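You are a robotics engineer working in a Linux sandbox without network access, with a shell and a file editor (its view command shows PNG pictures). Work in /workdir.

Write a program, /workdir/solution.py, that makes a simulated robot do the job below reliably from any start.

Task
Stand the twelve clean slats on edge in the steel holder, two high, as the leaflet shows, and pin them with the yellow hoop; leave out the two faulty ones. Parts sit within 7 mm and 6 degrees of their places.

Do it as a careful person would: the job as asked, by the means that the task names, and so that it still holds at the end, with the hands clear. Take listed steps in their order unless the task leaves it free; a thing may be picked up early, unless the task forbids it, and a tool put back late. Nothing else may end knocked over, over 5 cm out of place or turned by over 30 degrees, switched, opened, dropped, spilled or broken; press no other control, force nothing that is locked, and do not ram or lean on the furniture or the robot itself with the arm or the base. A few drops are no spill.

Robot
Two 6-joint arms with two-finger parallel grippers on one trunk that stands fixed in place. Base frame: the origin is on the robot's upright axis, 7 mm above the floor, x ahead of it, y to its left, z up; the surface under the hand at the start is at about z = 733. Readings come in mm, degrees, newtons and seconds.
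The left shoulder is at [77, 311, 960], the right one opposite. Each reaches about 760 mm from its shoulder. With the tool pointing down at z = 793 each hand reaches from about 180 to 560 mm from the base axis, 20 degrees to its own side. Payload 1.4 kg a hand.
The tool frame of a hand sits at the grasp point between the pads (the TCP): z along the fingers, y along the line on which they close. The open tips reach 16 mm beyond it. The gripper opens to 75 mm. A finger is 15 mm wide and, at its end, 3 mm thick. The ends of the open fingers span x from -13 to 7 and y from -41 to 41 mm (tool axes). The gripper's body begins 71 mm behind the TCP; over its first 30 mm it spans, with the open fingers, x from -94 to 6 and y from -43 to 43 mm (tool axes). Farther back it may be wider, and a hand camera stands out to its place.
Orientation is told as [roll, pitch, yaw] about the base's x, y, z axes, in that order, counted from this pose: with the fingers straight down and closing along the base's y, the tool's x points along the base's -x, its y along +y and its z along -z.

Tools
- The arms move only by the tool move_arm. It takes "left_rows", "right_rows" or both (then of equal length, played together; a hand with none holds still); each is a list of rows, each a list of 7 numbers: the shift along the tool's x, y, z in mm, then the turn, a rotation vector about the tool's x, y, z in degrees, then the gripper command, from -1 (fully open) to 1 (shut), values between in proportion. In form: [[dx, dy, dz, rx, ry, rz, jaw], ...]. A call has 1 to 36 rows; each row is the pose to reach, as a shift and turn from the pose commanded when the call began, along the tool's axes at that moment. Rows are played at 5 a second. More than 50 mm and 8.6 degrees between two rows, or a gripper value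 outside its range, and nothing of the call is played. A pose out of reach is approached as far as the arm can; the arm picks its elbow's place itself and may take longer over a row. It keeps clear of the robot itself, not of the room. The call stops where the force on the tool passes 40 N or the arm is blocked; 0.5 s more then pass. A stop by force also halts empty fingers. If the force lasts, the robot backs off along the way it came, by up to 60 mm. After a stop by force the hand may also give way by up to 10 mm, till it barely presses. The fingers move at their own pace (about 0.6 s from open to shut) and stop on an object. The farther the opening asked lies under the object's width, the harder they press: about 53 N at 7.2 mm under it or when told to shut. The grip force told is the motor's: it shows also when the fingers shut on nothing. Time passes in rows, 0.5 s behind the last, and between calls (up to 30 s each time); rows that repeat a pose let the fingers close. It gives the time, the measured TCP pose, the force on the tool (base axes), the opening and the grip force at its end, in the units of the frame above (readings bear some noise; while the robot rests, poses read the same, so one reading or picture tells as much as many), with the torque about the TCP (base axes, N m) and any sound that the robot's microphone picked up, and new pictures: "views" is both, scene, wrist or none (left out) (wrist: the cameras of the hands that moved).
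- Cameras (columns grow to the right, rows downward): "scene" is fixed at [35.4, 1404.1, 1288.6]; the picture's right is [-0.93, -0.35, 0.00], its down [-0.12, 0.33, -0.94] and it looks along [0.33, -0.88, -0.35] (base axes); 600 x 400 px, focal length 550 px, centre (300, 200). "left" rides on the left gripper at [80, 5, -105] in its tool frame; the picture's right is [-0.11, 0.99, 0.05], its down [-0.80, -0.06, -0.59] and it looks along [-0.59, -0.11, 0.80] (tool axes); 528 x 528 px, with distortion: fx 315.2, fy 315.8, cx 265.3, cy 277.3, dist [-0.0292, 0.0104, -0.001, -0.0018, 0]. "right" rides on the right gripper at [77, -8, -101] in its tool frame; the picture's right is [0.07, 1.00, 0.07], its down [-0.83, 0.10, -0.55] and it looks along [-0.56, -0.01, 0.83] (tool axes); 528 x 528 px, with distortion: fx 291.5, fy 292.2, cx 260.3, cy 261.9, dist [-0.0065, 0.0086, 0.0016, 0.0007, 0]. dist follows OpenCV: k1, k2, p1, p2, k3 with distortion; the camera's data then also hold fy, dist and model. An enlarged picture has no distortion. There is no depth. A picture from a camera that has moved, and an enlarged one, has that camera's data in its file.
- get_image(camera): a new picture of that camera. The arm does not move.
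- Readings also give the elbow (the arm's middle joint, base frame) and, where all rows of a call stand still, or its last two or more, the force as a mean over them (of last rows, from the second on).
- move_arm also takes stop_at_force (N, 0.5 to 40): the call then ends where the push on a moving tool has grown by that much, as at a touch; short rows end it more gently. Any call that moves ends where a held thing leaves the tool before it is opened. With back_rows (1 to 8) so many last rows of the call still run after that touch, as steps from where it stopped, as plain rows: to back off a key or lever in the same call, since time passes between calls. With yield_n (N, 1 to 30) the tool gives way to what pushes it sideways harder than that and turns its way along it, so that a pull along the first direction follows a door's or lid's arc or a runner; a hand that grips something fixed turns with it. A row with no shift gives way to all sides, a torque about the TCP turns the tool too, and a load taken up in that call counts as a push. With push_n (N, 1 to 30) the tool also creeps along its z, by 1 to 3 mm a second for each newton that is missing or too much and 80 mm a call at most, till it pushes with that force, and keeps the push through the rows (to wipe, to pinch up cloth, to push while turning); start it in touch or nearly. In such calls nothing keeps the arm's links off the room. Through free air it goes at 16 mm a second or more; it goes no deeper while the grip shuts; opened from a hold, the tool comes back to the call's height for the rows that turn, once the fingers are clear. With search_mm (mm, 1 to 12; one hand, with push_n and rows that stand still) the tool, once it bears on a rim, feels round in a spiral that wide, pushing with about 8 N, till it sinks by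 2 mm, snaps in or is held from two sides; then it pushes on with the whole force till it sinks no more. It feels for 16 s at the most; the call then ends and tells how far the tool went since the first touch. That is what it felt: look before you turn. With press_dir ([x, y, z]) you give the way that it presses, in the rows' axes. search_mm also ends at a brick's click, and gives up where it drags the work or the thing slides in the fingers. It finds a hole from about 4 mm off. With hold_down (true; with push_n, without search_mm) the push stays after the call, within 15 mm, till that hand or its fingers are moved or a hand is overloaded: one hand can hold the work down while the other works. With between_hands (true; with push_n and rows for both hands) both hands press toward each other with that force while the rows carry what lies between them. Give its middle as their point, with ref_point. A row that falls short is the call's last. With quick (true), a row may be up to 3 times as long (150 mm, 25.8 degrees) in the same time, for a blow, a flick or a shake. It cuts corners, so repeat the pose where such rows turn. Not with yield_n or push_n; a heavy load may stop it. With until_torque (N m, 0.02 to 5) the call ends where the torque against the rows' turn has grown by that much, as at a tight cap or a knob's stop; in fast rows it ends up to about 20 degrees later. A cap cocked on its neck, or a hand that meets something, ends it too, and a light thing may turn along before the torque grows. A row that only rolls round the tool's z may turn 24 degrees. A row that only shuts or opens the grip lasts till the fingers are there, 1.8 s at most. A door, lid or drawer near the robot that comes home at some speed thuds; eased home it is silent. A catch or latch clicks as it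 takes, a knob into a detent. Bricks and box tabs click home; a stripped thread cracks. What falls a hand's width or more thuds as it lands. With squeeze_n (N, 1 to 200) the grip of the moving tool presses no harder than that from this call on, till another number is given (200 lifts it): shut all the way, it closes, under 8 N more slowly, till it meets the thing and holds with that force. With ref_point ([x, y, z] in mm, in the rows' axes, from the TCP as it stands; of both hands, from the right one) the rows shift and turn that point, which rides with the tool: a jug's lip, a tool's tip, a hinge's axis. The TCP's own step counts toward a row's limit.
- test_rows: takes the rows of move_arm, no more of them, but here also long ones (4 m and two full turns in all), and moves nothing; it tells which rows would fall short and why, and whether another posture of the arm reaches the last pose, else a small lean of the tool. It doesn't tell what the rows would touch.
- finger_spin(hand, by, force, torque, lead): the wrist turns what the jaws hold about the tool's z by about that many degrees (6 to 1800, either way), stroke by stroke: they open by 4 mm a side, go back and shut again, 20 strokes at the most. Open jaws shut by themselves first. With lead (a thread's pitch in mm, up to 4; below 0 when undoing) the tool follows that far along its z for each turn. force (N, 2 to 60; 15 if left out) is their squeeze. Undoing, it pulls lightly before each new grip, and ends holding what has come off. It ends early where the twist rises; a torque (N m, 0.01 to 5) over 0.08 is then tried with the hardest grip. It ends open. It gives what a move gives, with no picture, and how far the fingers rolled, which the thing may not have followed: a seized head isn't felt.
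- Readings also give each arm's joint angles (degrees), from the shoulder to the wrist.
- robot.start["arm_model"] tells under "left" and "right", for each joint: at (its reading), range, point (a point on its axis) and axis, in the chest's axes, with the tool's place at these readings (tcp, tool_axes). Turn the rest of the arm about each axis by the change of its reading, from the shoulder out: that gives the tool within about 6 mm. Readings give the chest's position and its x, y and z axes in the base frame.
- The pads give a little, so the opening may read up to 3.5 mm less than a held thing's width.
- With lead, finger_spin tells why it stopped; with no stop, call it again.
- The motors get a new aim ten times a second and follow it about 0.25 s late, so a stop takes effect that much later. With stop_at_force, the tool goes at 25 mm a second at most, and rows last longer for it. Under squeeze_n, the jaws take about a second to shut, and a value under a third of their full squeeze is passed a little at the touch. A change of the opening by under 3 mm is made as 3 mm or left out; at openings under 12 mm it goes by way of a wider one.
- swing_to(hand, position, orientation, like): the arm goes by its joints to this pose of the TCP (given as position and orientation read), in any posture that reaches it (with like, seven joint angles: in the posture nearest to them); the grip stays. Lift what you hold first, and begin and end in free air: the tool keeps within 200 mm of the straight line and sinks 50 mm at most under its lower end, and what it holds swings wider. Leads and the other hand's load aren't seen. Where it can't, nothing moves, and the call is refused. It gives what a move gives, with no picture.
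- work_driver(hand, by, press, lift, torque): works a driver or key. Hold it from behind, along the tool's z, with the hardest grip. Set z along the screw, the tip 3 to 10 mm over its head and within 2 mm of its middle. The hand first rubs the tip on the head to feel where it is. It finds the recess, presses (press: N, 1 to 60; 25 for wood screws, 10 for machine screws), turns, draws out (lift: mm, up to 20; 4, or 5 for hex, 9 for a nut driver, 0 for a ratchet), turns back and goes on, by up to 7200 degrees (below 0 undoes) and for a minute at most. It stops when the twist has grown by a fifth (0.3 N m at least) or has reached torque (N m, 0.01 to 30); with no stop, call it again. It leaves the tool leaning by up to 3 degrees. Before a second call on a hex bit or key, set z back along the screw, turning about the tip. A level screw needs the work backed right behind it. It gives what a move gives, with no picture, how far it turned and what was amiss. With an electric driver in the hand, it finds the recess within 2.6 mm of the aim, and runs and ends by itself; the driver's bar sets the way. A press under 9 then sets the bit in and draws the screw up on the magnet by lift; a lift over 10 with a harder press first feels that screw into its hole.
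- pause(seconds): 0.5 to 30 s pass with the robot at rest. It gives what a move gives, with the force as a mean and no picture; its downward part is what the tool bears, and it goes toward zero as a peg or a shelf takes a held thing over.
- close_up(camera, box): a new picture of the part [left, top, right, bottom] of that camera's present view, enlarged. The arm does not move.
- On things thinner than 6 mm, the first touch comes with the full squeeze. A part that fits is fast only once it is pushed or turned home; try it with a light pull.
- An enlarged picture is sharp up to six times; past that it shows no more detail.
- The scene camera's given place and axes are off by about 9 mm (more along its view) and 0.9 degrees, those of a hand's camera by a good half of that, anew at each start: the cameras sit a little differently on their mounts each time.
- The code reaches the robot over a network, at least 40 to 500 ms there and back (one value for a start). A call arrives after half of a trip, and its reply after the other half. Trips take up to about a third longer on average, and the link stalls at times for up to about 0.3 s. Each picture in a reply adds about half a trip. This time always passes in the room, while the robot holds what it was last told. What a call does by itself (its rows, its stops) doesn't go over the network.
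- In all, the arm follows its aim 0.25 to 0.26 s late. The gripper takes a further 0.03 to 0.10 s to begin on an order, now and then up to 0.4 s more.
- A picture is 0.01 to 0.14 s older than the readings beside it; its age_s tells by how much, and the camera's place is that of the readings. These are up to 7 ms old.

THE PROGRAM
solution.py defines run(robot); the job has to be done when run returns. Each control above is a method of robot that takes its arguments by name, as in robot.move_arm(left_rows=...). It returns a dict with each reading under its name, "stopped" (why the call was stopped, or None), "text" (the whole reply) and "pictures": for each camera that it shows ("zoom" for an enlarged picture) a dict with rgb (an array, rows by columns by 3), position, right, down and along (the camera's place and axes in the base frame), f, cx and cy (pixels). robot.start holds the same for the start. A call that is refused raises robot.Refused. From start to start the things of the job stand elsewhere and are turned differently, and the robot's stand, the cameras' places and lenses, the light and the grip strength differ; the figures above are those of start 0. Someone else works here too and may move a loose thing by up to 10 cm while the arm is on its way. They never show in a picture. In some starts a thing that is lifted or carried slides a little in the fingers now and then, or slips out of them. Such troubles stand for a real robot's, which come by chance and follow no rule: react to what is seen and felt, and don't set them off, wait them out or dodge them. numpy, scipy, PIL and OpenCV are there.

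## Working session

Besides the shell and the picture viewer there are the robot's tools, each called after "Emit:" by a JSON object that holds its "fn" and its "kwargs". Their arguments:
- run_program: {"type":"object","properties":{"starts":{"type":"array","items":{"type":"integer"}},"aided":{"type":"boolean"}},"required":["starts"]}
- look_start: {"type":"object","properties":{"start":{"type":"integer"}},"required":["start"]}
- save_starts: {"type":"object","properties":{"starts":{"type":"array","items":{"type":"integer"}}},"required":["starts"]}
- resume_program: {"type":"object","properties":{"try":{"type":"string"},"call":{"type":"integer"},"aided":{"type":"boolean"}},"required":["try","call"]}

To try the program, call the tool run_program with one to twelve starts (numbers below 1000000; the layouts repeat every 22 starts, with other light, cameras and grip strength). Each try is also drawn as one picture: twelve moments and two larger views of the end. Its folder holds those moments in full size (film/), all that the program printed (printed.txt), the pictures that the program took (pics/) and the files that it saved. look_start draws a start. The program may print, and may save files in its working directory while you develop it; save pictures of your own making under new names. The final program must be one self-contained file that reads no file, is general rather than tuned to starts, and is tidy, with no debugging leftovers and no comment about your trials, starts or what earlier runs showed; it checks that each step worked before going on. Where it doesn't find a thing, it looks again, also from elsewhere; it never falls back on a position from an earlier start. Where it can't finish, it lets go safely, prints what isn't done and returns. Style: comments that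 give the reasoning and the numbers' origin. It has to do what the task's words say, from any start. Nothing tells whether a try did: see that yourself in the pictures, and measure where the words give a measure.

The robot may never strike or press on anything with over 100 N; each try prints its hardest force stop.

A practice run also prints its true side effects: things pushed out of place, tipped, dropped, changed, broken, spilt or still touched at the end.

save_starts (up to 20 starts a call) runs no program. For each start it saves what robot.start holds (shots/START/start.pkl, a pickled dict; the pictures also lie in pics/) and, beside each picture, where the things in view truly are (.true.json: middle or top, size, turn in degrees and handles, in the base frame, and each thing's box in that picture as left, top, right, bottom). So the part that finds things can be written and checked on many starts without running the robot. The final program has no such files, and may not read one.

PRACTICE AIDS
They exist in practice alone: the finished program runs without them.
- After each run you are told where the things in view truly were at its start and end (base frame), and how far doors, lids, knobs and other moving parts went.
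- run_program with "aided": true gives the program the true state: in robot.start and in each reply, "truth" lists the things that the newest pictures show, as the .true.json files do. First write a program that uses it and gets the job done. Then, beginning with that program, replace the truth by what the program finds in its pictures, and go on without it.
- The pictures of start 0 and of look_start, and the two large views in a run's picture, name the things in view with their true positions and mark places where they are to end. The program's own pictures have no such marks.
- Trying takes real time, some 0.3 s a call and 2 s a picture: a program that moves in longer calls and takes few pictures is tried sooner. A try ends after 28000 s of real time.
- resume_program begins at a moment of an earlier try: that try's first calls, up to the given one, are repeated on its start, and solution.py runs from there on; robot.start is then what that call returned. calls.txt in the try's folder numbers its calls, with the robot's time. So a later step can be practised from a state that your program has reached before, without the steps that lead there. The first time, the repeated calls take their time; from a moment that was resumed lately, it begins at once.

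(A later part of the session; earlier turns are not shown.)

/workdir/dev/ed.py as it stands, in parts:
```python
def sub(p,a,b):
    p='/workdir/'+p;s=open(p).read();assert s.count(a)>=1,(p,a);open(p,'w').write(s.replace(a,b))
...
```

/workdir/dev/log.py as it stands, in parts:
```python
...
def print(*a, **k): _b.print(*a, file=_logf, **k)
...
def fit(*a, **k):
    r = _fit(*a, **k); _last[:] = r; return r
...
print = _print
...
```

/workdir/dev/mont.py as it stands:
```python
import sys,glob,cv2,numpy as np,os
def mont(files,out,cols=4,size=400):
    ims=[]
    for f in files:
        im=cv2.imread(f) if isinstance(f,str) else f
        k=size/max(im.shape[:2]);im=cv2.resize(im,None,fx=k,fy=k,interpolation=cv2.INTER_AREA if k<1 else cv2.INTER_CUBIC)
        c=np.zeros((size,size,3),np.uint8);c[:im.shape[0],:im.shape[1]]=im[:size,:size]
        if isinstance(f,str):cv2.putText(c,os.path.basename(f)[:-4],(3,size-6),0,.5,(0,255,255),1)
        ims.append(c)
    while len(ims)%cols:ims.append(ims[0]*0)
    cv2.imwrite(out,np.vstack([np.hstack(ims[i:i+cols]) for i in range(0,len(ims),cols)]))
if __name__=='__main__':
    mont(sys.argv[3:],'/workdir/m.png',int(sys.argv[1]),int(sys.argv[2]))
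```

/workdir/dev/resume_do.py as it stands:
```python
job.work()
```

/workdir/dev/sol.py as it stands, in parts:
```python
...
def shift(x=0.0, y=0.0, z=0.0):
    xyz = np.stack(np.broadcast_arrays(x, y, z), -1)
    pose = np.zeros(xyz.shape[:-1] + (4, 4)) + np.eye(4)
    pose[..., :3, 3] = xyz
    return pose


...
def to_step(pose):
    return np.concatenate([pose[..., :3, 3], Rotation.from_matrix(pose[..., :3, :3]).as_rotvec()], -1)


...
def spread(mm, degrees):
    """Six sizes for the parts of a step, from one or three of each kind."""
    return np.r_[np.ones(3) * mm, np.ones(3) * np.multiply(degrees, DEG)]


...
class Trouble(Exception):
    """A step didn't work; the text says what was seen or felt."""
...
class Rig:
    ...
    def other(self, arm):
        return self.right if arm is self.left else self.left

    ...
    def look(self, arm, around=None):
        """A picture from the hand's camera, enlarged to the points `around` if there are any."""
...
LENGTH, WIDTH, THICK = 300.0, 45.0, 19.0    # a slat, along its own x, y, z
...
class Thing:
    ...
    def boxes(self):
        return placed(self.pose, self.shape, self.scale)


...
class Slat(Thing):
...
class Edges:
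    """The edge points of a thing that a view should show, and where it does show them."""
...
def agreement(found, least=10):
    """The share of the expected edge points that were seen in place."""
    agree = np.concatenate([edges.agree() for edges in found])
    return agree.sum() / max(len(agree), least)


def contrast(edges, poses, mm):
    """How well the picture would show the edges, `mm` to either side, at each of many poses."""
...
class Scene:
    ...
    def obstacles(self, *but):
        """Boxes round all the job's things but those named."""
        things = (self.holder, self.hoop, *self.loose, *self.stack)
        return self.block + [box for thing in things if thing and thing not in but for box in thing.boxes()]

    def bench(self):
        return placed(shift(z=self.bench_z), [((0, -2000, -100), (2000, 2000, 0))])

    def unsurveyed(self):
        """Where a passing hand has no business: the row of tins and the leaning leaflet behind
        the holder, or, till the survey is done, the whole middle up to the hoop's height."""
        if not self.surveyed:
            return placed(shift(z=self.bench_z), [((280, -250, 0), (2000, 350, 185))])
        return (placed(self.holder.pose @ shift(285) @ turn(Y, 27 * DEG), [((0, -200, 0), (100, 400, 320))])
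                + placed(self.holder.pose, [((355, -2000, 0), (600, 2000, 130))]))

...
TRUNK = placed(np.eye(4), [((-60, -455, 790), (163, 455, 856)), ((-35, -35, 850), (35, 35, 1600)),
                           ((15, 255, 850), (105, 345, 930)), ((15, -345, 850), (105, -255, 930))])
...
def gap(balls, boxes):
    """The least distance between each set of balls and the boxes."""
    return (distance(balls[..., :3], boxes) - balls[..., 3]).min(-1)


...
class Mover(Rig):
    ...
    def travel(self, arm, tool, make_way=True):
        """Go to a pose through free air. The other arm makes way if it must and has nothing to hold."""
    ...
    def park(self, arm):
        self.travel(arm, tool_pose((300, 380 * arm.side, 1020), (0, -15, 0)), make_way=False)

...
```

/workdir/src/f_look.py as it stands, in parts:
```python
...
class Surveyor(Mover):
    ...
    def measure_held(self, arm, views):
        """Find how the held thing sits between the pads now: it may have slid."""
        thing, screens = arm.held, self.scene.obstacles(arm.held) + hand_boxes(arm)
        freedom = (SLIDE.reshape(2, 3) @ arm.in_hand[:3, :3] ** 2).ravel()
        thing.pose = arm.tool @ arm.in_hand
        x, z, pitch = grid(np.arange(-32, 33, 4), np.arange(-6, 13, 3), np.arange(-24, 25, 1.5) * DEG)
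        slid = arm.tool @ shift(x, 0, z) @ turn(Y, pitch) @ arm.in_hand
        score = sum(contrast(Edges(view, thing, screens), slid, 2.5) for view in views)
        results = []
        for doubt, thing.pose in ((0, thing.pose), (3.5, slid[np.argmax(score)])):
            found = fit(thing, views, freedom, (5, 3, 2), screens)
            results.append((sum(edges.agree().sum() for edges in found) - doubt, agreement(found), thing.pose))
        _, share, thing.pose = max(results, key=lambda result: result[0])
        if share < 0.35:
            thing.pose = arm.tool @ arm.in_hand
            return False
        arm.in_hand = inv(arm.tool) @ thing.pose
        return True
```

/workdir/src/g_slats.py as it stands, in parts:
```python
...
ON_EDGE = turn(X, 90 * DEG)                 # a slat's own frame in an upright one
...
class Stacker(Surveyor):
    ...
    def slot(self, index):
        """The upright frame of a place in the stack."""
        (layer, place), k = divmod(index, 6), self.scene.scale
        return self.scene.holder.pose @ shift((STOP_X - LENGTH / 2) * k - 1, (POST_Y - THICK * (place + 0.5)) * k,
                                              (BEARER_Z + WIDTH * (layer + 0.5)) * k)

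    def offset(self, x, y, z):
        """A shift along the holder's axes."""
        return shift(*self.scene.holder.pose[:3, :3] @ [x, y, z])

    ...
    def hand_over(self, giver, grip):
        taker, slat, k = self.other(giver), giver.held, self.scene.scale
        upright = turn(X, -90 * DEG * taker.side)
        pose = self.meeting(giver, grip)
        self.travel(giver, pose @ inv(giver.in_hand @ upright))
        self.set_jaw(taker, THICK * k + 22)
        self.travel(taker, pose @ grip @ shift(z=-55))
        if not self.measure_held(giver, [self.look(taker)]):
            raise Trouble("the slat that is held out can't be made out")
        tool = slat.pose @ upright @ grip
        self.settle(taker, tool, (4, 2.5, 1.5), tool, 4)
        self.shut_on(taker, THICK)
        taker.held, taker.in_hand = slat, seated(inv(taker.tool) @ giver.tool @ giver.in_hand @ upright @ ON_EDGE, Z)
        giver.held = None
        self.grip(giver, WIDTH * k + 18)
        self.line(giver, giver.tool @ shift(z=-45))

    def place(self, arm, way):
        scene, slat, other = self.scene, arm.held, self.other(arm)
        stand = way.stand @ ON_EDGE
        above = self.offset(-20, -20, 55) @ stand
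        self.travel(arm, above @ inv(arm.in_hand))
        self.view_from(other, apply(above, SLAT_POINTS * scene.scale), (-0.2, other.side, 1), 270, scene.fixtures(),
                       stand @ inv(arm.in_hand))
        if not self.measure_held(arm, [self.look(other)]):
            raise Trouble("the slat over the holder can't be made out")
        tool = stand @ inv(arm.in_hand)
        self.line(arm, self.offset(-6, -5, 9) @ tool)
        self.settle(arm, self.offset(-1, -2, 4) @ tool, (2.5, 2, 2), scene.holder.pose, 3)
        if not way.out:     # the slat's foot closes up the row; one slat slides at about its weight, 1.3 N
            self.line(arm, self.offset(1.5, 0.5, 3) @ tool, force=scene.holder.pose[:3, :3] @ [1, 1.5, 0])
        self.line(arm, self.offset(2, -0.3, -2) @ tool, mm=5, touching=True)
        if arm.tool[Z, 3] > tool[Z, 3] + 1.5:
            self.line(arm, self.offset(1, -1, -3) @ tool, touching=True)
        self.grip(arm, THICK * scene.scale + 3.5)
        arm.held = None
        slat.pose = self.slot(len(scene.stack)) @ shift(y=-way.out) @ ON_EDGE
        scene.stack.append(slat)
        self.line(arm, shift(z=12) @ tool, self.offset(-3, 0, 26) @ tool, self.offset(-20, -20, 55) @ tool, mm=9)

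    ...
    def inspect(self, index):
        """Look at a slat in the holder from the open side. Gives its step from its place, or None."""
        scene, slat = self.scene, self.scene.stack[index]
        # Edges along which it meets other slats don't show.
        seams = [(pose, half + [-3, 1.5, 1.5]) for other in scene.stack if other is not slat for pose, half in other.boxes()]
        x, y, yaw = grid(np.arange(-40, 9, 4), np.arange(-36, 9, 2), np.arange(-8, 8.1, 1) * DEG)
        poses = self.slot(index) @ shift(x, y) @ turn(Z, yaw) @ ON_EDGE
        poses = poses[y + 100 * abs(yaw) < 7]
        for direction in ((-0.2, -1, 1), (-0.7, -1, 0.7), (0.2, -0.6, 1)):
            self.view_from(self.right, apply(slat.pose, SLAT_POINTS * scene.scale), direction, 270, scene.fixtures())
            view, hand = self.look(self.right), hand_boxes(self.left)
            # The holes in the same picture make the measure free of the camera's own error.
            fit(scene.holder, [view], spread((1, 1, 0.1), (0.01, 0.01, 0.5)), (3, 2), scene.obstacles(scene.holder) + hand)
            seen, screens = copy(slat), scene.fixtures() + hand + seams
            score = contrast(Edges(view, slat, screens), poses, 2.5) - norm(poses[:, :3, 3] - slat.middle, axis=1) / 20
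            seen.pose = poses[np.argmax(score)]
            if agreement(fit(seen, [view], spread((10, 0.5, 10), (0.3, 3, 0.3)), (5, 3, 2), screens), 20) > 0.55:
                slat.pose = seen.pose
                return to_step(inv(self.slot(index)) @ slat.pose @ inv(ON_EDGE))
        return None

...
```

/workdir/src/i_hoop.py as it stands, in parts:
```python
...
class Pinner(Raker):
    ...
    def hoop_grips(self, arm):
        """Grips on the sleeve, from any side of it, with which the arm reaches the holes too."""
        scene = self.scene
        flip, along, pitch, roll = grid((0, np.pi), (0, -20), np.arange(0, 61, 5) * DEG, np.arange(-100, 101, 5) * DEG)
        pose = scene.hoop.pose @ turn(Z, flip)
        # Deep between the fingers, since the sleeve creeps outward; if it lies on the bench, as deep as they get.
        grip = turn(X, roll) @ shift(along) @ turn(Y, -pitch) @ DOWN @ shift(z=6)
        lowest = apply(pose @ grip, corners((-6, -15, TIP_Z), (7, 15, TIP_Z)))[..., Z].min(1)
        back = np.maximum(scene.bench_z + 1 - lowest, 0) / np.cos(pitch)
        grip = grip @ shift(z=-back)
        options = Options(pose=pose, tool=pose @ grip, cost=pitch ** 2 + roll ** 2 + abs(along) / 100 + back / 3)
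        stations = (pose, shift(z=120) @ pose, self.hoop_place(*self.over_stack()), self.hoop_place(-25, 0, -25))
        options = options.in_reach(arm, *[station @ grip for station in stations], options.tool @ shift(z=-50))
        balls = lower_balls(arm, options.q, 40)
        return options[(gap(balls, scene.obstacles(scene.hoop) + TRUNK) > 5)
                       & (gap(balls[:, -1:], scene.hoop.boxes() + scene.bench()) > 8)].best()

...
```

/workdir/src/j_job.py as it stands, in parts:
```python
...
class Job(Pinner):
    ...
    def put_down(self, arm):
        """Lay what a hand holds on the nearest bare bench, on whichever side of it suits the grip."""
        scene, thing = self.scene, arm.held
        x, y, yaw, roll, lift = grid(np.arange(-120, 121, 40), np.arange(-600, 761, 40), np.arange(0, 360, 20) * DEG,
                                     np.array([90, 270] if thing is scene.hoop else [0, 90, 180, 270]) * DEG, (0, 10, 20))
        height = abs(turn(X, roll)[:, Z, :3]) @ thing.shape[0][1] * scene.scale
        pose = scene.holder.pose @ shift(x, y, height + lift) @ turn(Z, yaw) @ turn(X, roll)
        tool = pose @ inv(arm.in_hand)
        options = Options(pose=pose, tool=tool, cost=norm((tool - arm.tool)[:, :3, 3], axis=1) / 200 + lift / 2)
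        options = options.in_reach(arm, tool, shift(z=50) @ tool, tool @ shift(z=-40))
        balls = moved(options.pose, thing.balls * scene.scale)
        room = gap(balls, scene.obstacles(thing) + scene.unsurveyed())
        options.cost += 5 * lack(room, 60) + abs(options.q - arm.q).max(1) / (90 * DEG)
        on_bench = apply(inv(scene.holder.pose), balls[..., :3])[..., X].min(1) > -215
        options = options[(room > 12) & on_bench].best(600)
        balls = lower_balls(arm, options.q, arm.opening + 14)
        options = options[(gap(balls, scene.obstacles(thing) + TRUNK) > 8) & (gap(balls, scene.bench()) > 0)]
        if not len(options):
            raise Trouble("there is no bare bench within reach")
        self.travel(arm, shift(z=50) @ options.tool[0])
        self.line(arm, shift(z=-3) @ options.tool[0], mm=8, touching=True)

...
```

```bash
cd /workdir; export OMP_NUM_THREADS=1 OPENBLAS_NUM_THREADS=1; python3 - <<'E'
import sys; sys.path.insert(0,'dev')
from ed import *
sub('src/g_slats.py','''        self.travel(taker, pose @ grip @ shift(z=-55))
        if not self.measure_held(giver, [self.look(taker)]):
            raise Trouble("the slat that is held out can't be made out")
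        tool = slat.pose @ upright @ grip
''','''        self.travel(taker, pose @ grip @ shift(z=-55))
        expected = giver.tool @ giver.in_hand
        if not self.measure_held(giver, [self.look(taker)]):
            raise Trouble("the slat that is held out can't be made out")
        # Its ends hardly show from here, and the hands must keep their distance: ignore a lengthwise slide.
        giver.in_hand = giver.in_hand @ shift((inv(slat.pose) @ expected)[X, 3])
        tool = giver.tool @ giver.in_hand @ upright @ grip
''')
sub('src/g_slats.py','''        above = self.offset(-20, -20, 55) @ stand
        self.travel''','''        above = self.offset(-20, -20, 55) @ stand
        if (above - other.tool)[Y, 3] * other.side > 170:       # the other arm reaches across: don't shut it in
            self.park(other)
        self.travel''')
sub('src/f_look.py','''        score = sum(contrast(Edges(view, thing, screens), slid, 2.5) for view in views)
''','''        score = sum(contrast(Edges(view, thing, screens), slid, 2.5) for view in views) - abs(x) / 20
''')
sub('src/g_slats.py','''        poses = poses[y + 100 * abs(yaw) < 7]
''','''        # It can't be inside its neighbour, nor, in the upper row, out beyond the lower one.
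        outmost = -40 if index < 6 else -THICK * (11.5 - index)
        poses = poses[(y + 100 * abs(yaw) < 7) & (y > outmost)]
''')
sub('src/g_slats.py','''            if agreement(fit(seen, [view], spread((10, 0.5, 10), (0.3, 3, 0.3)), (5, 3, 2), screens), 20) > 0.55:
                slat.pose = seen.pose
                return to_step(inv(self.slot(index)) @ slat.pose @ inv(ON_EDGE))
''','''            share = agreement(fit(seen, [view], spread((10, 0.5, 10), (0.3, 3, 0.3)), (5, 3, 2), screens), 20)
            off = to_step(inv(self.slot(index)) @ seen.pose @ inv(ON_EDGE))
            if share > 0.55 and outmost < off[Y] < 5:
                slat.pose = seen.pose
                return off
''')
sub('src/i_hoop.py','''        return options[(gap(balls, scene.obstacles(scene.hoop) + TRUNK) > 5)
''','''        return options[(gap(balls, scene.obstacles(scene.hoop) + TRUNK) > 5) & (gap(balls, scene.bench()) > 0)
''')
sub('src/j_job.py','''        room = gap(balls, scene.obstacles(thing) + scene.unsurveyed())
''','''        homes = [box for home in scene.borrowed.values() for box in Slat(home, scene.scale).boxes()]
        room = gap(balls, scene.obstacles(thing) + scene.unsurveyed() + homes)
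''')
E
./build.sh dev/hook.py dev/log.py
grep -h " seen" runs/022_start*/log.txt | python3 -c "
import sys,re,numpy as np
A=[]
for l in sys.stdin:
    m=re.search(r'seen (\d+) \[(.*?)\] (\S+) (\d+)',l)
    if m: A.append([float(m[1])]+[float(x) for x in m[2].split()]+[float(m[3]),float(m[4])])
A=np.array(A);np.set_printoptions(precision=2,suppress=True,linewidth=200);print(len(A)); print(A[A[:,7]<0.7][:,[0,1,2,6,7,8]].T)"; grep -c "  push" runs/022_start*/log.txt | tr '\n' ' '
```

```text
313
[[ 11.    11.    11.    11.     0.    11.    11.    11.     5.    11.    11.    10.    11.  ]
 [ -0.5   -1.9   -2.    -1.9   -3.2   -3.8   -1.5   -2.9   -1.7    0.2    9.7   -1.1    0.3 ]
 [ -1.7   -1.4   -2.    -2.5   -1.    -2.7   -3.4   -0.5   -2.7  -29.2  -38.3   -0.3   -3.1 ]
 [  0.5    0.    -0.4   -0.6    0.3   -0.     0.4    0.9   -0.1   -0.1    0.    -0.2   -0.3 ]
 [  0.69   0.63   0.67   0.63   0.68   0.63   0.69   0.55   0.64   0.59   0.57   0.56   0.67]
 [ 72.    59.    58.    59.    72.    71.    70.    56.    44.    76.    76.    36.    76.  ]]
runs/022_start66/log.txt:7 runs/022_start67/log.txt:2 runs/022_start68/log.txt:8 runs/022_start69/log.txt:6 runs/022_start70/log.txt:6 runs/022_start71/log.txt:7 runs/022_start72/log.txt:8 runs/022_start73/log.txt:4 runs/022_start74/log.txt:7 runs/022_start75/log.txt:8 runs/022_start76/log.txt:7 runs/022_start84/log.txt:7 
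```

Emit:
{"fn": "run_program", "kwargs": {"starts": [37,77,78,79,80,81,82,83,85,86,87,106]}}

```text
start 37: the program ran to its end; ended at 1091 s after 589 calls; force stops 0; side effects: none; picture: runs/025_start37/film.png
truly, at the start (base frame, mm): clean slat middle [462.0, 223.0, 748.0], turned 7.0 degrees; clean slat middle [487.0, 297.0, 748.0], turned 7.0 degrees; clean slat middle [469.0, 449.0, 748.0], turned 0.0 degrees; clean slat middle [462.0, 533.0, 748.0], turned -4.0 degrees; clean slat middle [567.0, 629.0, 748.0], turned -7.0 degrees; clean slat middle [466.0, -135.0, 748.0], turned 6.0 degrees; clean slat middle [505.0, -202.0, 748.0], turned 5.0 degrees; clean slat middle [500.0, -290.0, 748.0], turned 3.0 degrees; clean slat middle [511.0, -439.0, 748.0], turned 5.0 degrees; clean slat middle [512.0, -543.0, 748.0], turned 4.0 degrees; clean slat middle [709.0, 235.0, 748.0], turned -99.0 degrees; clean slat middle [722.0, -208.0, 748.0], turned -83.0 degrees; yellow keeper hoop middle [477.0, 148.0, 831.0], turned -86.0 degrees; blue-grey slat middle [459.0, 372.0, 748.0], turned 4.0 degrees; knot-ridden slat middle [522.0, -362.0, 748.0], turned 3.0 degrees
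truly, at the end (base frame, mm): clean slat middle [486.0, -31.0, 795.0], turned 4.0 degrees; clean slat middle [484.0, 11.0, 843.0], turned 4.0 degrees; clean slat middle [485.0, -10.0, 843.0], turned 4.0 degrees; clean slat middle [480.0, 72.0, 795.0], turned 4.0 degrees; clean slat middle [480.0, 72.0, 843.0], turned 4.0 degrees; clean slat middle [481.0, 52.0, 843.0], turned 4.0 degrees; clean slat middle [486.0, -30.0, 843.0], turned -176.0 degrees; clean slat middle [482.0, 31.0, 843.0], turned 4.0 degrees; yellow keeper hoop middle [487.0, -48.0, 832.0], turned -87.0 degrees; blue-grey slat middle [460.0, 371.0, 748.0], turned 5.0 degrees; knot-ridden slat middle [518.0, -361.0, 748.0], turned 3.0 degrees
Done: twelve slats stand in the holder, pinned. 
real 882 cpu 62

start 77: the program ran to its end; ended at 1043 s after 495 calls; force stops 0; side effects: none; picture: runs/025_start77/film.png
truly, at the start (base frame, mm): clean slat middle [419.0, 233.0, 755.0], turned 7.0 degrees; clean slat middle [436.0, 311.0, 755.0], turned 4.0 degrees; clean slat middle [433.0, 469.0, 755.0], turned -2.0 degrees; clean slat middle [435.0, 538.0, 755.0], turned -3.0 degrees; clean slat middle [456.0, 671.0, 755.0], turned 2.0 degrees; clean slat middle [422.0, -94.0, 755.0], turned 0.0 degrees; clean slat middle [435.0, -180.0, 755.0], turned -6.0 degrees; clean slat middle [435.0, -263.0, 755.0], turned -6.0 degrees; clean slat middle [555.0, -447.0, 755.0], turned -7.0 degrees; clean slat middle [546.0, -569.0, 755.0], turned 169.0 degrees; clean slat middle [672.0, 328.0, 755.0], turned -87.0 degrees; clean slat middle [744.0, -232.0, 755.0], turned -87.0 degrees; yellow keeper hoop middle [432.0, 170.0, 837.0], turned -90.0 degrees; knot-ridden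 slat middle [432.0, -346.0, 755.0], turned -8.0 degrees; blue-grey slat middle [429.0, 395.0, 755.0], turned 1.0 degrees
truly, at the end (base frame, mm): clean slat middle [431.0, -7.0, 801.0], turned 0.0 degrees; clean slat middle [431.0, 33.0, 849.0], turned 0.0 degrees; clean slat middle [431.0, 13.0, 849.0], turned 0.0 degrees; clean slat middle [431.0, 94.0, 801.0], turned 0.0 degrees; clean slat middle [431.0, 94.0, 849.0], turned 0.0 degrees; clean slat middle [431.0, 74.0, 849.0], turned 180.0 degrees; clean slat middle [431.0, -7.0, 849.0], turned 180.0 degrees; clean slat middle [431.0, 54.0, 849.0], turned 180.0 degrees; yellow keeper hoop middle [431.0, -24.0, 838.0], turned -90.0 degrees; knot-ridden slat middle [432.0, -346.0, 755.0], turned -8.0 degrees; blue-grey slat middle [432.0, 396.0, 755.0], turned 1.0 degrees
Done: twelve slats stand in the holder, pinned. 
real 852 cpu 57

start 78: the program ran to its end; ended at 1028 s after 472 calls; force stops 0; side effects: none; picture: runs/025_start78/film.png
truly, at the start (base frame, mm): clean slat middle [371.0, 259.0, 755.0], turned 13.0 degrees; clean slat middle [388.0, 331.0, 755.0], turned 11.0 degrees; clean slat middle [367.0, 489.0, 755.0], turned 12.0 degrees; clean slat middle [375.0, 706.0, 755.0], turned -163.0 degrees; clean slat middle [318.0, 584.0, 755.0], turned 29.0 degrees; clean slat middle [487.0, -75.0, 755.0], turned 11.0 degrees; clean slat middle [505.0, -151.0, 755.0], turned 9.0 degrees; clean slat middle [489.0, -230.0, 755.0], turned 13.0 degrees; clean slat middle [548.0, -384.0, 755.0], turned 14.0 degrees; clean slat middle [646.0, -485.0, 755.0], turned 1.0 degrees; clean slat middle [583.0, 430.0, 755.0], turned -78.0 degrees; clean slat middle [721.0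, -149.0, 755.0], turned -72.0 degrees; yellow keeper hoop middle [431.0, 195.0, 832.0], turned -76.0 degrees; knot-ridden slat middle [566.0, -304.0, 755.0], turned 14.0 degrees; blue-grey slat middle [377.0, 413.0, 755.0], turned 13.0 degrees
truly, at the end (base frame, mm): clean slat middle [463.0, 62.0, 798.0], turned 14.0 degrees; clean slat middle [468.0, 43.0, 798.0], turned 14.0 degrees; clean slat middle [472.0, 24.0, 798.0], turned 14.0 degrees; clean slat middle [472.0, 24.0, 844.0], turned -166.0 degrees; clean slat middle [468.0, 43.0, 844.0], turned 14.0 degrees; clean slat middle [450.0, 118.0, 798.0], turned 14.0 degrees; clean slat middle [454.0, 99.0, 798.0], turned 14.0 degrees; clean slat middle [459.0, 80.0, 798.0], turned 14.0 degrees; clean slat middle [449.0, 118.0, 844.0], turned 14.0 degrees; clean slat middle [454.0, 99.0, 844.0], turned 14.0 degrees; clean slat middle [463.0, 62.0, 844.0], turned 14.0 degrees; clean slat middle [459.0, 80.0, 844.0], turned 14.0 degrees; yellow keeper hoop middle [476.0, 9.0, 833.0], turned -76.0 degrees; blue-grey slat middle [377.0, 413.0, 755.0], turned 13.0 degrees; knot-ridden slat middle [566.0, -304.0, 755.0], turned 14.0 degrees
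Done: twelve slats stand in the holder, pinned. 
real 846 cpu 51

start 79: the program ran to its end; ended at 1216 s after 585 calls; force stops 0; side effects: none; picture: runs/025_start79/film.png
truly, at the start (base frame, mm): clean slat middle [501.0, 124.0, 740.0], turned 0.0 degrees; clean slat middle [540.0, 189.0, 740.0], turned 1.0 degrees; clean slat middle [528.0, 343.0, 740.0], turned -7.0 degrees; clean slat middle [522.0, 430.0, 740.0], turned 2.0 degrees; clean slat middle [553.0, 565.0, 740.0], turned -21.0 degrees; clean slat middle [475.0, -224.0, 740.0], turned -16.0 degrees; clean slat middle [458.0, -305.0, 740.0], turned -11.0 degrees; clean slat middle [456.0, -378.0, 740.0], turned -8.0 degrees; clean slat middle [475.0, -563.0, 740.0], turned -14.0 degrees; clean slat middle [445.0, -688.0, 740.0], turned 159.0 degrees; clean slat middle [747.0, 213.0, 740.0], turned -102.0 degrees; clean slat middle [684.0, -309.0, 740.0], turned -99.0 degrees; yellow keeper hoop middle [495.0, 50.0, 819.0], turned -98.0 degrees; knot-ridden slat middle [432.0, -462.0, 740.0], turned -12.0 degrees; blue-grey slat middle [524.0, 273.0, 740.0], turned -8.0 degrees
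truly, at the end (base frame, mm): clean slat middle [475.0, -86.0, 785.0], turned -9.0 degrees; clean slat middle [472.0, -105.0, 785.0], turned -9.0 degrees; clean slat middle [469.0, -125.0, 785.0], turned -8.0 degrees; clean slat middle [475.0, -85.0, 831.0], turned -8.0 degrees; clean slat middle [472.0, -105.0, 831.0], turned -8.0 degrees; clean slat middle [483.0, -27.0, 785.0], turned -8.0 degrees; clean slat middle [481.0, -47.0, 785.0], turned -8.0 degrees; clean slat middle [478.0, -66.0, 785.0], turned -8.0 degrees; clean slat middle [484.0, -27.0, 831.0], turned -8.0 degrees; clean slat middle [481.0, -47.0, 831.0], turned 172.0 degrees; clean slat middle [469.0, -124.0, 831.0], turned 172.0 degrees; clean slat middle [478.0, -66.0, 831.0], turned -8.0 degrees; yellow keeper hoop middle [467.0, -140.0, 820.0], turned -98.0 degrees; knot-ridden slat middle [432.0, -462.0, 740.0], turned -12.0 degrees; blue-grey slat middle [522.0, 272.0, 740.0], turned -8.0 degrees
Mishap: the slat that is held out can't be made out add_slat>hand_over
Mishap: the hoop doesn't stand upright in its holes pin
Done: twelve slats stand in the holder, pinned. 
real 933 cpu 60

start 80: the program ran to its end; ended at 990 s after 459 calls; force stops 0; side effects: none; picture: runs/025_start80/film.png
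truly, at the start (base frame, mm): clean slat middle [466.0, 117.0, 748.0], turned -12.0 degrees; clean slat middle [470.0, 202.0, 748.0], turned -11.0 degrees; clean slat middle [490.0, 350.0, 748.0], turned -10.0 degrees; clean slat middle [569.0, 426.0, 748.0], turned -10.0 degrees; clean slat middle [518.0, 570.0, 748.0], turned -6.0 degrees; clean slat middle [376.0, -212.0, 748.0], turned -16.0 degrees; clean slat middle [372.0, -292.0, 748.0], turned -14.0 degrees; clean slat middle [334.0, -376.0, 748.0], turned -13.0 degrees; clean slat middle [277.0, -547.0, 748.0], turned 4.0 degrees; clean slat middle [323.0, -684.0, 748.0], turned -13.0 degrees; clean slat middle [694.0, 147.0, 748.0], turned -109.0 degrees; clean slat middle [569.0, -428.0, 748.0], turned -85.0 degrees; yellow keeper hoop middle [449.0, 49.0, 823.0], turned -103.0 degrees; knot-ridden slat middle [351.0, -454.0, 748.0], turned -13.0 degrees; blue-grey slat middle [494.0, 269.0, 748.0], turned -12.0 degrees
truly, at the end (base frame, mm): clean slat middle [420.0, -85.0, 790.0], turned -13.0 degrees; clean slat middle [416.0, -103.0, 790.0], turned -13.0 degrees; clean slat middle [412.0, -122.0, 790.0], turned -13.0 degrees; clean slat middle [420.0, -85.0, 834.0], turned -13.0 degrees; clean slat middle [415.0, -103.0, 834.0], turned -13.0 degrees; clean slat middle [432.0, -30.0, 790.0], turned -13.0 degrees; clean slat middle [428.0, -49.0, 790.0], turned -13.0 degrees; clean slat middle [424.0, -67.0, 790.0], turned -13.0 degrees; clean slat middle [428.0, -48.0, 834.0], turned -13.0 degrees; clean slat middle [424.0, -67.0, 834.0], turned -13.0 degrees; clean slat middle [412.0, -121.0, 834.0], turned -13.0 degrees; clean slat middle [432.0, -30.0, 834.0], turned 167.0 degrees;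 yellow keeper hoop middle [409.0, -136.0, 824.0], turned -102.0 degrees; knot-ridden slat middle [351.0, -454.0, 748.0], turned -13.0 degrees; blue-grey slat middle [491.0, 270.0, 748.0], turned -11.0 degrees
Done: twelve slats stand in the holder, pinned. 
real 809 cpu 52

start 81: the program ran to its end; ended at 1032 s after 558 calls; force stops 0; side effects: none; picture: runs/025_start81/film.png
truly, at the start (base frame, mm): clean slat middle [462.0, 223.0, 748.0], turned 7.0 degrees; clean slat middle [486.0, 298.0, 748.0], turned 7.0 degrees; clean slat middle [469.0, 449.0, 748.0], turned 0.0 degrees; clean slat middle [462.0, 534.0, 748.0], turned -4.0 degrees; clean slat middle [567.0, 629.0, 748.0], turned -7.0 degrees; clean slat middle [466.0, -135.0, 748.0], turned 6.0 degrees; clean slat middle [505.0, -202.0, 748.0], turned 5.0 degrees; clean slat middle [500.0, -290.0, 748.0], turned 3.0 degrees; clean slat middle [511.0, -438.0, 748.0], turned 5.0 degrees; clean slat middle [512.0, -542.0, 748.0], turned 4.0 degrees; clean slat middle [709.0, 235.0, 748.0], turned -99.0 degrees; clean slat middle [723.0, -208.0, 748.0], turned -83.0 degrees; yellow keeper hoop middle [476.0, 148.0, 831.0], turned -86.0 degrees; blue-grey slat middle [459.0, 372.0, 748.0], turned 4.0 degrees; knot-ridden slat middle [522.0, -362.0, 748.0], turned 3.0 degrees
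truly, at the end (base frame, mm): clean slat middle [486.0, -30.0, 795.0], turned 4.0 degrees; clean slat middle [484.0, 11.0, 843.0], turned 4.0 degrees; clean slat middle [485.0, -9.0, 843.0], turned 4.0 degrees; clean slat middle [479.0, 72.0, 795.0], turned 4.0 degrees; clean slat middle [480.0, 72.0, 843.0], turned 4.0 degrees; clean slat middle [481.0, 52.0, 843.0], turned 4.0 degrees; clean slat middle [486.0, -30.0, 843.0], turned -176.0 degrees; clean slat middle [483.0, 32.0, 843.0], turned 4.0 degrees; yellow keeper hoop middle [487.0, -53.0, 832.0], turned -86.0 degrees; blue-grey slat middle [455.0, 374.0, 748.0], turned 5.0 degrees; knot-ridden slat middle [522.0, -361.0, 748.0], turned 3.0 degrees
Done: twelve slats stand in the holder, pinned. 
real 848 cpu 62

start 82: the program ran to its end; ended at 969 s after 473 calls; force stops 0; side effects: none; picture: runs/025_start82/film.png
truly, at the start (base frame, mm): clean slat middle [421.0, 231.0, 753.0], turned 11.0 degrees; clean slat middle [438.0, 309.0, 753.0], turned 8.0 degrees; clean slat middle [439.0, 457.0, 753.0], turned 3.0 degrees; clean slat middle [386.0, 523.0, 753.0], turned 0.0 degrees; clean slat middle [356.0, 627.0, 753.0], turned -7.0 degrees; clean slat middle [516.0, -101.0, 753.0], turned 9.0 degrees; clean slat middle [508.0, -211.0, 753.0], turned 9.0 degrees; clean slat middle [531.0, -279.0, 753.0], turned 11.0 degrees; clean slat middle [554.0, -455.0, 753.0], turned 2.0 degrees; clean slat middle [626.0, -551.0, 753.0], turned 15.0 degrees; clean slat middle [686.0, 389.0, 753.0], turned -92.0 degrees; clean slat middle [736.0, -67.0, 753.0], turned -77.0 degrees; yellow keeper hoop middle [464.0, 155.0, 830.0], turned -82.0 degrees; blue-grey slat middle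 [428.0, 377.0, 753.0], turned 9.0 degrees; knot-ridden slat middle [554.0, -353.0, 753.0], turned 6.0 degrees
truly, at the end (base frame, mm): clean slat middle [485.0, 20.0, 796.0], turned 8.0 degrees; clean slat middle [487.0, 1.0, 796.0], turned 8.0 degrees; clean slat middle [490.0, -18.0, 796.0], turned 8.0 degrees; clean slat middle [484.0, 20.0, 841.0], turned 8.0 degrees; clean slat middle [488.0, 1.0, 841.0], turned 8.0 degrees; clean slat middle [476.0, 77.0, 796.0], turned 8.0 degrees; clean slat middle [479.0, 58.0, 796.0], turned 8.0 degrees; clean slat middle [482.0, 39.0, 796.0], turned 8.0 degrees; clean slat middle [476.0, 77.0, 841.0], turned 8.0 degrees; clean slat middle [479.0, 58.0, 841.0], turned 8.0 degrees; clean slat middle [489.0, -19.0, 841.0], turned 9.0 degrees; clean slat middle [482.0, 39.0, 841.0], turned -172.0 degrees; yellow keeper hoop middle [493.0, -34.0, 831.0], turned -81.0 degrees; blue-grey slat middle [426.0, 378.0, 753.0], turned 9.0 degrees; knot-ridden slat middle [554.0, -353.0, 753.0], turned 6.0 degrees
Done: twelve slats stand in the holder, pinned. 
real 814 cpu 53

start 83: the program ran to its end; ended at 958 s after 481 calls; force stops 0; side effects: none; picture: runs/025_start83/film.png
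truly, at the start (base frame, mm): clean slat middle [481.0, 201.0, 757.0], turned -11.0 degrees; clean slat middle [474.0, 274.0, 757.0], turned -7.0 degrees; clean slat middle [520.0, 424.0, 757.0], turned -4.0 degrees; clean slat middle [571.0, 501.0, 757.0], turned -4.0 degrees; clean slat middle [519.0, 628.0, 757.0], turned 7.0 degrees; clean slat middle [410.0, -166.0, 757.0], turned -16.0 degrees; clean slat middle [393.0, -249.0, 757.0], turned -10.0 degrees; clean slat middle [352.0, -309.0, 757.0], turned -8.0 degrees; clean slat middle [342.0, -465.0, 757.0], turned -5.0 degrees; clean slat middle [455.0, -613.0, 757.0], turned 147.0 degrees; clean slat middle [704.0, 222.0, 757.0], turned -105.0 degrees; clean slat middle [630.0, -223.0, 757.0], turned -92.0 degrees; yellow keeper hoop middle [452.0, 115.0, 833.0], turned -99.0 degrees; knot-ridden slat middle [387.0, -388.0, 757.0], turned -8.0 degrees; blue-grey slat middle [483.0, 338.0, 757.0], turned -8.0 degrees
truly, at the end (base frame, mm): clean slat middle [432.0, -20.0, 800.0], turned -9.0 degrees; clean slat middle [429.0, -39.0, 800.0], turned -9.0 degrees; clean slat middle [426.0, -58.0, 800.0], turned -9.0 degrees; clean slat middle [432.0, -20.0, 845.0], turned -9.0 degrees; clean slat middle [429.0, -39.0, 845.0], turned -9.0 degrees; clean slat middle [441.0, 36.0, 800.0], turned -9.0 degrees; clean slat middle [438.0, 17.0, 800.0], turned -9.0 degrees; clean slat middle [435.0, -1.0, 800.0], turned -9.0 degrees; clean slat middle [438.0, 17.0, 845.0], turned -9.0 degrees; clean slat middle [435.0, -1.0, 845.0], turned 171.0 degrees; clean slat middle [426.0, -58.0, 845.0], turned -9.0 degrees; clean slat middle [441.0, 36.0, 845.0], turned -9.0 degrees; yellow keeper hoop middle [424.0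, -73.0, 834.0], turned -99.0 degrees; knot-ridden slat middle [387.0, -388.0, 757.0], turned -8.0 degrees; blue-grey slat middle [469.0, 342.0, 757.0], turned -8.0 degrees
Done: twelve slats stand in the holder, pinned. 
real 798 cpu 49

start 85: the program ran to its end; ended at 950 s after 478 calls; force stops 0; side effects: none; picture: runs/025_start85/film.png
truly, at the start (base frame, mm): clean slat middle [436.0, 248.0, 757.0], turned -7.0 degrees; clean slat middle [462.0, 319.0, 757.0], turned -5.0 degrees; clean slat middle [419.0, 473.0, 757.0], turned 3.0 degrees; clean slat middle [415.0, 540.0, 757.0], turned 1.0 degrees; clean slat middle [581.0, 682.0, 757.0], turned 5.0 degrees; clean slat middle [462.0, -85.0, 757.0], turned 8.0 degrees; clean slat middle [472.0, -169.0, 757.0], turned 8.0 degrees; clean slat middle [447.0, -261.0, 757.0], turned 1.0 degrees; clean slat middle [519.0, -405.0, 757.0], turned 8.0 degrees; clean slat middle [534.0, -520.0, 757.0], turned 7.0 degrees; clean slat middle [653.0, 392.0, 757.0], turned -81.0 degrees; clean slat middle [756.0, -305.0, 757.0], turned -103.0 degrees; yellow keeper hoop middle [438.0, 180.0, 832.0], turned -89.0 degrees; blue-grey slat middle [431.0, 405.0, 757.0], turned 2.0 degrees; knot-ridden slat middle [458.0, -332.0, 757.0], turned 0.0 degrees
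truly, at the end (base frame, mm): clean slat middle [441.0, 25.0, 799.0], turned 1.0 degrees; clean slat middle [441.0, 6.0, 799.0], turned 1.0 degrees; clean slat middle [441.0, 44.0, 843.0], turned 1.0 degrees; clean slat middle [441.0, 25.0, 843.0], turned 1.0 degrees; clean slat middle [440.0, 100.0, 799.0], turned 1.0 degrees; clean slat middle [440.0, 62.0, 799.0], turned 1.0 degrees; clean slat middle [440.0, 100.0, 843.0], turned 1.0 degrees; clean slat middle [440.0, 81.0, 843.0], turned 1.0 degrees; clean slat middle [441.0, 6.0, 843.0], turned -179.0 degrees; clean slat middle [440.0, 62.0, 843.0], turned -179.0 degrees; yellow keeper hoop middle [442.0, -9.0, 833.0], turned -89.0 degrees; blue-grey slat middle [430.0, 406.0, 757.0], turned 2.0 degrees; knot-ridden slat middle [457.0, -332.0, 757.0], turned 0.0 degrees
Done: twelve slats stand in the holder, pinned. 
real 795 cpu 50

start 86: the program ran to its end; ended at 904 s after 452 calls; force stops 0; side effects: none; picture: runs/025_start86/film.png
truly, at the start (base frame, mm): clean slat middle [478.0, 331.0, 754.0], turned -4.0 degrees; clean slat middle [441.0, 424.0, 754.0], turned 4.0 degrees; clean slat middle [344.0, 580.0, 754.0], turned 5.0 degrees; clean slat middle [400.0, 673.0, 754.0], turned -4.0 degrees; clean slat middle [410.0, 787.0, 754.0], turned 164.0 degrees; clean slat middle [441.0, 31.0, 754.0], turned -1.0 degrees; clean slat middle [528.0, -49.0, 754.0], turned 2.0 degrees; clean slat middle [423.0, -135.0, 754.0], turned -7.0 degrees; clean slat middle [432.0, -342.0, 754.0], turned -7.0 degrees; clean slat middle [417.0, -425.0, 754.0], turned 0.0 degrees; clean slat middle [678.0, 596.0, 754.0], turned -55.0 degrees; clean slat middle [771.0, -272.0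, 754.0], turned 85.0 degrees; yellow keeper hoop middle [414.0, 278.0, 827.0], turned -87.0 degrees; knot-ridden slat middle [459.0, -225.0, 754.0], turned -3.0 degrees; blue-grey slat middle [396.0, 507.0, 754.0], turned 4.0 degrees
truly, at the end (base frame, mm): clean slat middle [426.0, 105.0, 795.0], turned 4.0 degrees; clean slat middle [424.0, 143.0, 838.0], turned 3.0 degrees; clean slat middle [425.0, 125.0, 838.0], turned 3.0 degrees; clean slat middle [421.0, 197.0, 795.0], turned 3.0 degrees; clean slat middle [421.0, 197.0, 838.0], turned 3.0 degrees; clean slat middle [422.0, 179.0, 838.0], turned 3.0 degrees; clean slat middle [426.0, 107.0, 838.0], turned 3.0 degrees; clean slat middle [423.0, 161.0, 838.0], turned -177.0 degrees; yellow keeper hoop middle [427.0, 92.0, 828.0], turned -87.0 degrees; blue-grey slat middle [396.0, 507.0, 754.0], turned 4.0 degrees; knot-ridden slat middle [459.0, -225.0, 754.0], turned -3.0 degrees
Done: twelve slats stand in the holder, pinned. 
real 741 cpu 47

start 87: the program ran to its end; ended at 999 s after 511 calls; force stops 0; side effects: none; picture: runs/025_start87/film.png
truly, at the start (base frame, mm): clean slat middle [439.0, 171.0, 753.0], turned -7.0 degrees; clean slat middle [432.0, 247.0, 753.0], turned -2.0 degrees; clean slat middle [424.0, 405.0, 753.0], turned 5.0 degrees; clean slat middle [450.0, 521.0, 753.0], turned -7.0 degrees; clean slat middle [477.0, 627.0, 753.0], turned 10.0 degrees; clean slat middle [453.0, -170.0, 753.0], turned -13.0 degrees; clean slat middle [417.0, -260.0, 753.0], turned -1.0 degrees; clean slat middle [414.0, -331.0, 753.0], turned 0.0 degrees; clean slat middle [430.0, -510.0, 753.0], turned -17.0 degrees; clean slat middle [400.0, -604.0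, 753.0], turned 166.0 degrees; clean slat middle [657.0, 221.0, 753.0], turned -91.0 degrees; clean slat middle [639.0, -357.0, 753.0], turned -95.0 degrees; yellow keeper hoop middle [436.0, 104.0, 831.0], turned -92.0 degrees; knot-ridden slat middle [433.0, -407.0, 753.0], turned -3.0 degrees; blue-grey slat middle [444.0, 329.0, 753.0], turned 1.0 degrees
truly, at the end (base frame, mm): clean slat middle [431.0, -32.0, 797.0], turned -2.0 degrees; clean slat middle [431.0, -52.0, 797.0], turned -2.0 degrees; clean slat middle [430.0, -71.0, 797.0], turned -2.0 degrees; clean slat middle [431.0, -32.0, 843.0], turned -2.0 degrees; clean slat middle [431.0, -52.0, 843.0], turned -2.0 degrees; clean slat middle [433.0, 27.0, 797.0], turned -2.0 degrees; clean slat middle [433.0, 7.0, 797.0], turned -2.0 degrees; clean slat middle [432.0, -13.0, 797.0], turned -2.0 degrees; clean slat middle [434.0, 26.0, 843.0], turned -2.0 degrees; clean slat middle [433.0, 7.0, 843.0], turned 178.0 degrees; clean slat middle [430.0, -71.0, 843.0], turned 178.0 degrees; clean slat middle [432.0, -13.0, 843.0], turned 178.0 degrees; yellow keeper hoop middle [430.0, -87.0, 833.0], turned -92.0 degrees; knot-ridden slat middle [435.0, -406.0, 753.0], turned -3.0 degrees; blue-grey slat middle [444.0, 328.0, 753.0], turned 1.0 degrees
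Done: twelve slats stand in the holder, pinned. 
real 829 cpu 55

start 106: the program ran to its end; ended at 1128 s after 518 calls; force stops 0; side effects: none; picture: runs/025_start106/film.png
truly, at the start (base frame, mm): clean slat middle [526.0, 198.0, 754.0], turned -6.0 degrees; clean slat middle [551.0, 267.0, 754.0], turned -4.0 degrees; clean slat middle [533.0, 436.0, 754.0], turned -13.0 degrees; clean slat middle [555.0, 511.0, 754.0], turned -10.0 degrees; clean slat middle [585.0, 622.0, 754.0], turned -5.0 degrees; clean slat middle [464.0, -162.0, 754.0], turned 179.0 degrees; clean slat middle [493.0, -240.0, 754.0], turned 3.0 degrees; clean slat middle [466.0, -313.0, 754.0], turned -1.0 degrees; clean slat middle [440.0, -456.0, 754.0], turned -1.0 degrees; clean slat middle [426.0, -578.0, 754.0], turned 5.0 degrees; clean slat middle [758.0, 329.0, 754.0], turned -83.0 degrees; clean slat middle [715.0, -315.0, 754.0], turned -103.0 degrees; yellow keeper hoop middle [507.0, 126.0, 831.0], turned -94.0 degrees; knot-ridden slat middle [486.0, -385.0, 754.0], turned -5.0 degrees; blue-grey slat middle [518.0, 351.0, 754.0], turned -3.0 degrees
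truly, at the end (base frame, mm): clean slat middle [495.0, -48.0, 797.0], turned -4.0 degrees; clean slat middle [497.0, -10.0, 842.0], turned -4.0 degrees; clean slat middle [497.0, -29.0, 842.0], turned -4.0 degrees; clean slat middle [501.0, 47.0, 797.0], turned 176.0 degrees; clean slat middle [501.0, 47.0, 842.0], turned -4.0 degrees; clean slat middle [500.0, 28.0, 842.0], turned -4.0 degrees; clean slat middle [495.0, -48.0, 842.0], turned -4.0 degrees; clean slat middle [499.0, 9.0, 842.0], turned 176.0 degrees; yellow keeper hoop middle [494.0, -64.0, 832.0], turned -94.0 degrees; knot-ridden slat middle [482.0, -383.0, 754.0], turned -4.0 degrees; blue-grey slat middle [516.0, 351.0, 754.0], turned -3.0 degrees
Done: twelve slats stand in the holder, pinned. 
real 894 cpu 52
```

View /workdir/runs/025_start79/film.png

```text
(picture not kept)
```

```bash
cd /workdir; cp solution.py dev/good_025_dev.py; cp -r src dev/src_025; grep -B4 -A12 "held out" runs/025_start79/log.txt | cut -c1-170; grep -E "  hoop|  lower|Mishap" runs/025_start79/log.txt | sed -E 's/True \[[^]]*\] \[/[/' | cut -c1-150; for d in runs/025_start*; do echo $d $(grep -c "  lower" $d/log.txt) $(grep "  hoop" $d/log.txt | tail -1 | sed 's/.*ends/ends/'); done
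```

```text
           update gone [] new [(array([ 608. , -288.2]), 0.0)] missing 0
 295   609 pick right [ 608.  -288.2  741.2] along 31.0 spare 45.3
 298   621   sight [-0.  -0.3 -0.1] 1.0 bend 51
 305   639   held right False [ 0.  0.  0. -0. -0. -0.] [(6, 36)] open 45.8
Mishap: the slat that is held out can't be made out
  @ add_slat>hand_over
 305   639 RECOVER
 307   647 put down right
 320   670   seen 8 None 0.33 52
 322   672   seen 7 [-4.4 -0.1  0.1  0.  -0.   0.1] 0.86 36
           update gone [] new [(array([ 397. , -291.3]), 0.0)] missing 0
 344   718   seen 7 [-4.5 -0.2  0.2 -0.  -0.   0.1] 0.86 36
 344   718 recovered 8 astray 0 odd [] hoop [494.6  50.3 895.8   0.   -0.   -8.4]
[state 344 t=717.8]
 344   718 pick right [ 397.  -291.3  741.2] along 21.0 spare 81.8
 346   724   sight [-0.   0.9  0.1] 1.0 bend 82
 353   738   held right True [-0.7 -0.2  0.8 -0.   0.1  0. ] [(29, 30)] open 45.8
Mishap: the slat that is held out can't be made out
 487  1032   hoop left [(79, 88), (78, 78)] ends [ -0.7 194.5 -25.3] tilt [ 0.1  0.1 -0.1]
 499  1064   hoop right [(83, 103), (99, 114)] ends [ 2.1 -9.2  7.2] tilt [ 0.5  0.  -0.3]
 505  1072   hoop right [(108, 112), (72, 103)] ends [-1.8 -3.3  4.7] tilt [0.1 0.2 0.2]
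 511  1079   hoop right [(100, 105), (108, 112)] ends [ 0.8 -4.  15.5] tilt [0.  0.  0.1]
 522  1095   lower 0 0 True [  0.2  -1.5 -25.6]
 526  1100   hoop right [(92, 96), (86, 96)] ends [ -0.9  -1.  -24.5] tilt [-0.4 -0.   0.1]
 533  1112   hoop right [(85, 99), (65, 84)] ends [ -1.   -1.5 -19.5] tilt [-2.2 -0.1  0.2]
Mishap: the hoop doesn't stand upright in its holes
 567  1178   hoop right [(78, 94), (87, 94)] ends [ -0.8  -1.4 -24.4] tilt [-2.3  0.1 -0.1]
runs/025_start106 1 ends [ -0.5 -2.4 -23.7] tilt [-2.3 -0. -0.1]
runs/025_start37 1 ends [ -1. -0.9 -25.5] tilt [-1.1 -0.2 0.9]
runs/025_start77 1 ends [ 1.9 -0.5 -24.6] tilt [-1.9 -0.1 -0.2]
runs/025_start78 1 ends [ 0.2 -2.3 -23.6] tilt [-2.2 0.1 0.7]
runs/025_start79 1 ends [ -0.8 -1.4 -24.4] tilt [-2.3 0.1 -0.1]
runs/025_start80 1 ends [ 0.3 -1.4 -23.6] tilt [-2. -0.1 -0.3]
runs/025_start81 1 ends [ -1.5 -0.7 -25. ] tilt [2.4 0.2 0.7]
runs/025_start82 1 ends [ -0.1 -2.6 -23.8] tilt [-1.7 0.1 -0.2]
runs/025_start83 1 ends [ 0.2 -1.7 -23.6] tilt [-2.3 0. 0. ]
runs/025_start85 1 ends [ 0. -1.6 -23.2] tilt [-1.8 -0.1 0. ]
runs/025_start86 1 ends [ 1.1 -1. -22.7] tilt [-2. -0.1 -0.9]
runs/025_start87 1 ends [ 0.4 -1.2 -23.4] tilt [-2.1 -0. -0.3]
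```

```bash
cd /workdir; grep -H "  held" runs/02[25]_start*/log.txt | python3 -c "
import sys,re
A=[]
for l in sys.stdin:
    m=re.search(r'(runs/\S+)/log.txt: *(\d+) .*\((\d+), (\d+)\)\] open (\S+)',l); A.append((int(m[3])/max(10,int(m[4])),int(m[4]),float(m[5]),'%s/ov%04dh_0.jpg'%(m[1],int(m[2]))))
A.sort()
for a in A[:12]: print(a)
print(sorted(a[1] for a in A)[:10])
open('/tmp/l','w').write(' '.join(a[3] for a in A[:6]))"; python3 dev/mont.py 4 450 $(cat /tmp/l) runs/025_start79/ov0533h_*.jpg
```

```text
(0.16666666666666666, 36, 45.8, 'runs/025_start79/ov0305h_0.jpg')
(0.35294117647058826, 34, 44.8, 'runs/022_start67/ov0413h_0.jpg')
(0.41935483870967744, 31, 44.8, 'runs/022_start67/ov0377h_0.jpg')
(0.4264705882352941, 68, 19.8, 'runs/025_start77/ov0305h_0.jpg')
(0.45, 40, 44.1, 'runs/022_start76/ov0230h_0.jpg')
(0.5, 38, 44.8, 'runs/022_start67/ov0185h_0.jpg')
(0.5116279069767442, 43, 45.2, 'runs/022_start76/ov0162h_0.jpg')
(0.5135135135135135, 37, 45.6, 'runs/025_start83/ov0405h_0.jpg')
(0.5263157894736842, 38, 46.5, 'runs/022_start74/ov0417h_0.jpg')
(0.5277777777777778, 36, 44.1, 'runs/022_start76/ov0388h_0.jpg')
(0.5294117647058824, 34, 45.8, 'runs/025_start79/ov0103h_0.jpg')
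(0.5303030303030303, 66, 18.3, 'runs/025_start106/ov0325h_0.jpg')
[21, 21, 24, 25, 26, 27, 27, 28, 28, 29]
```

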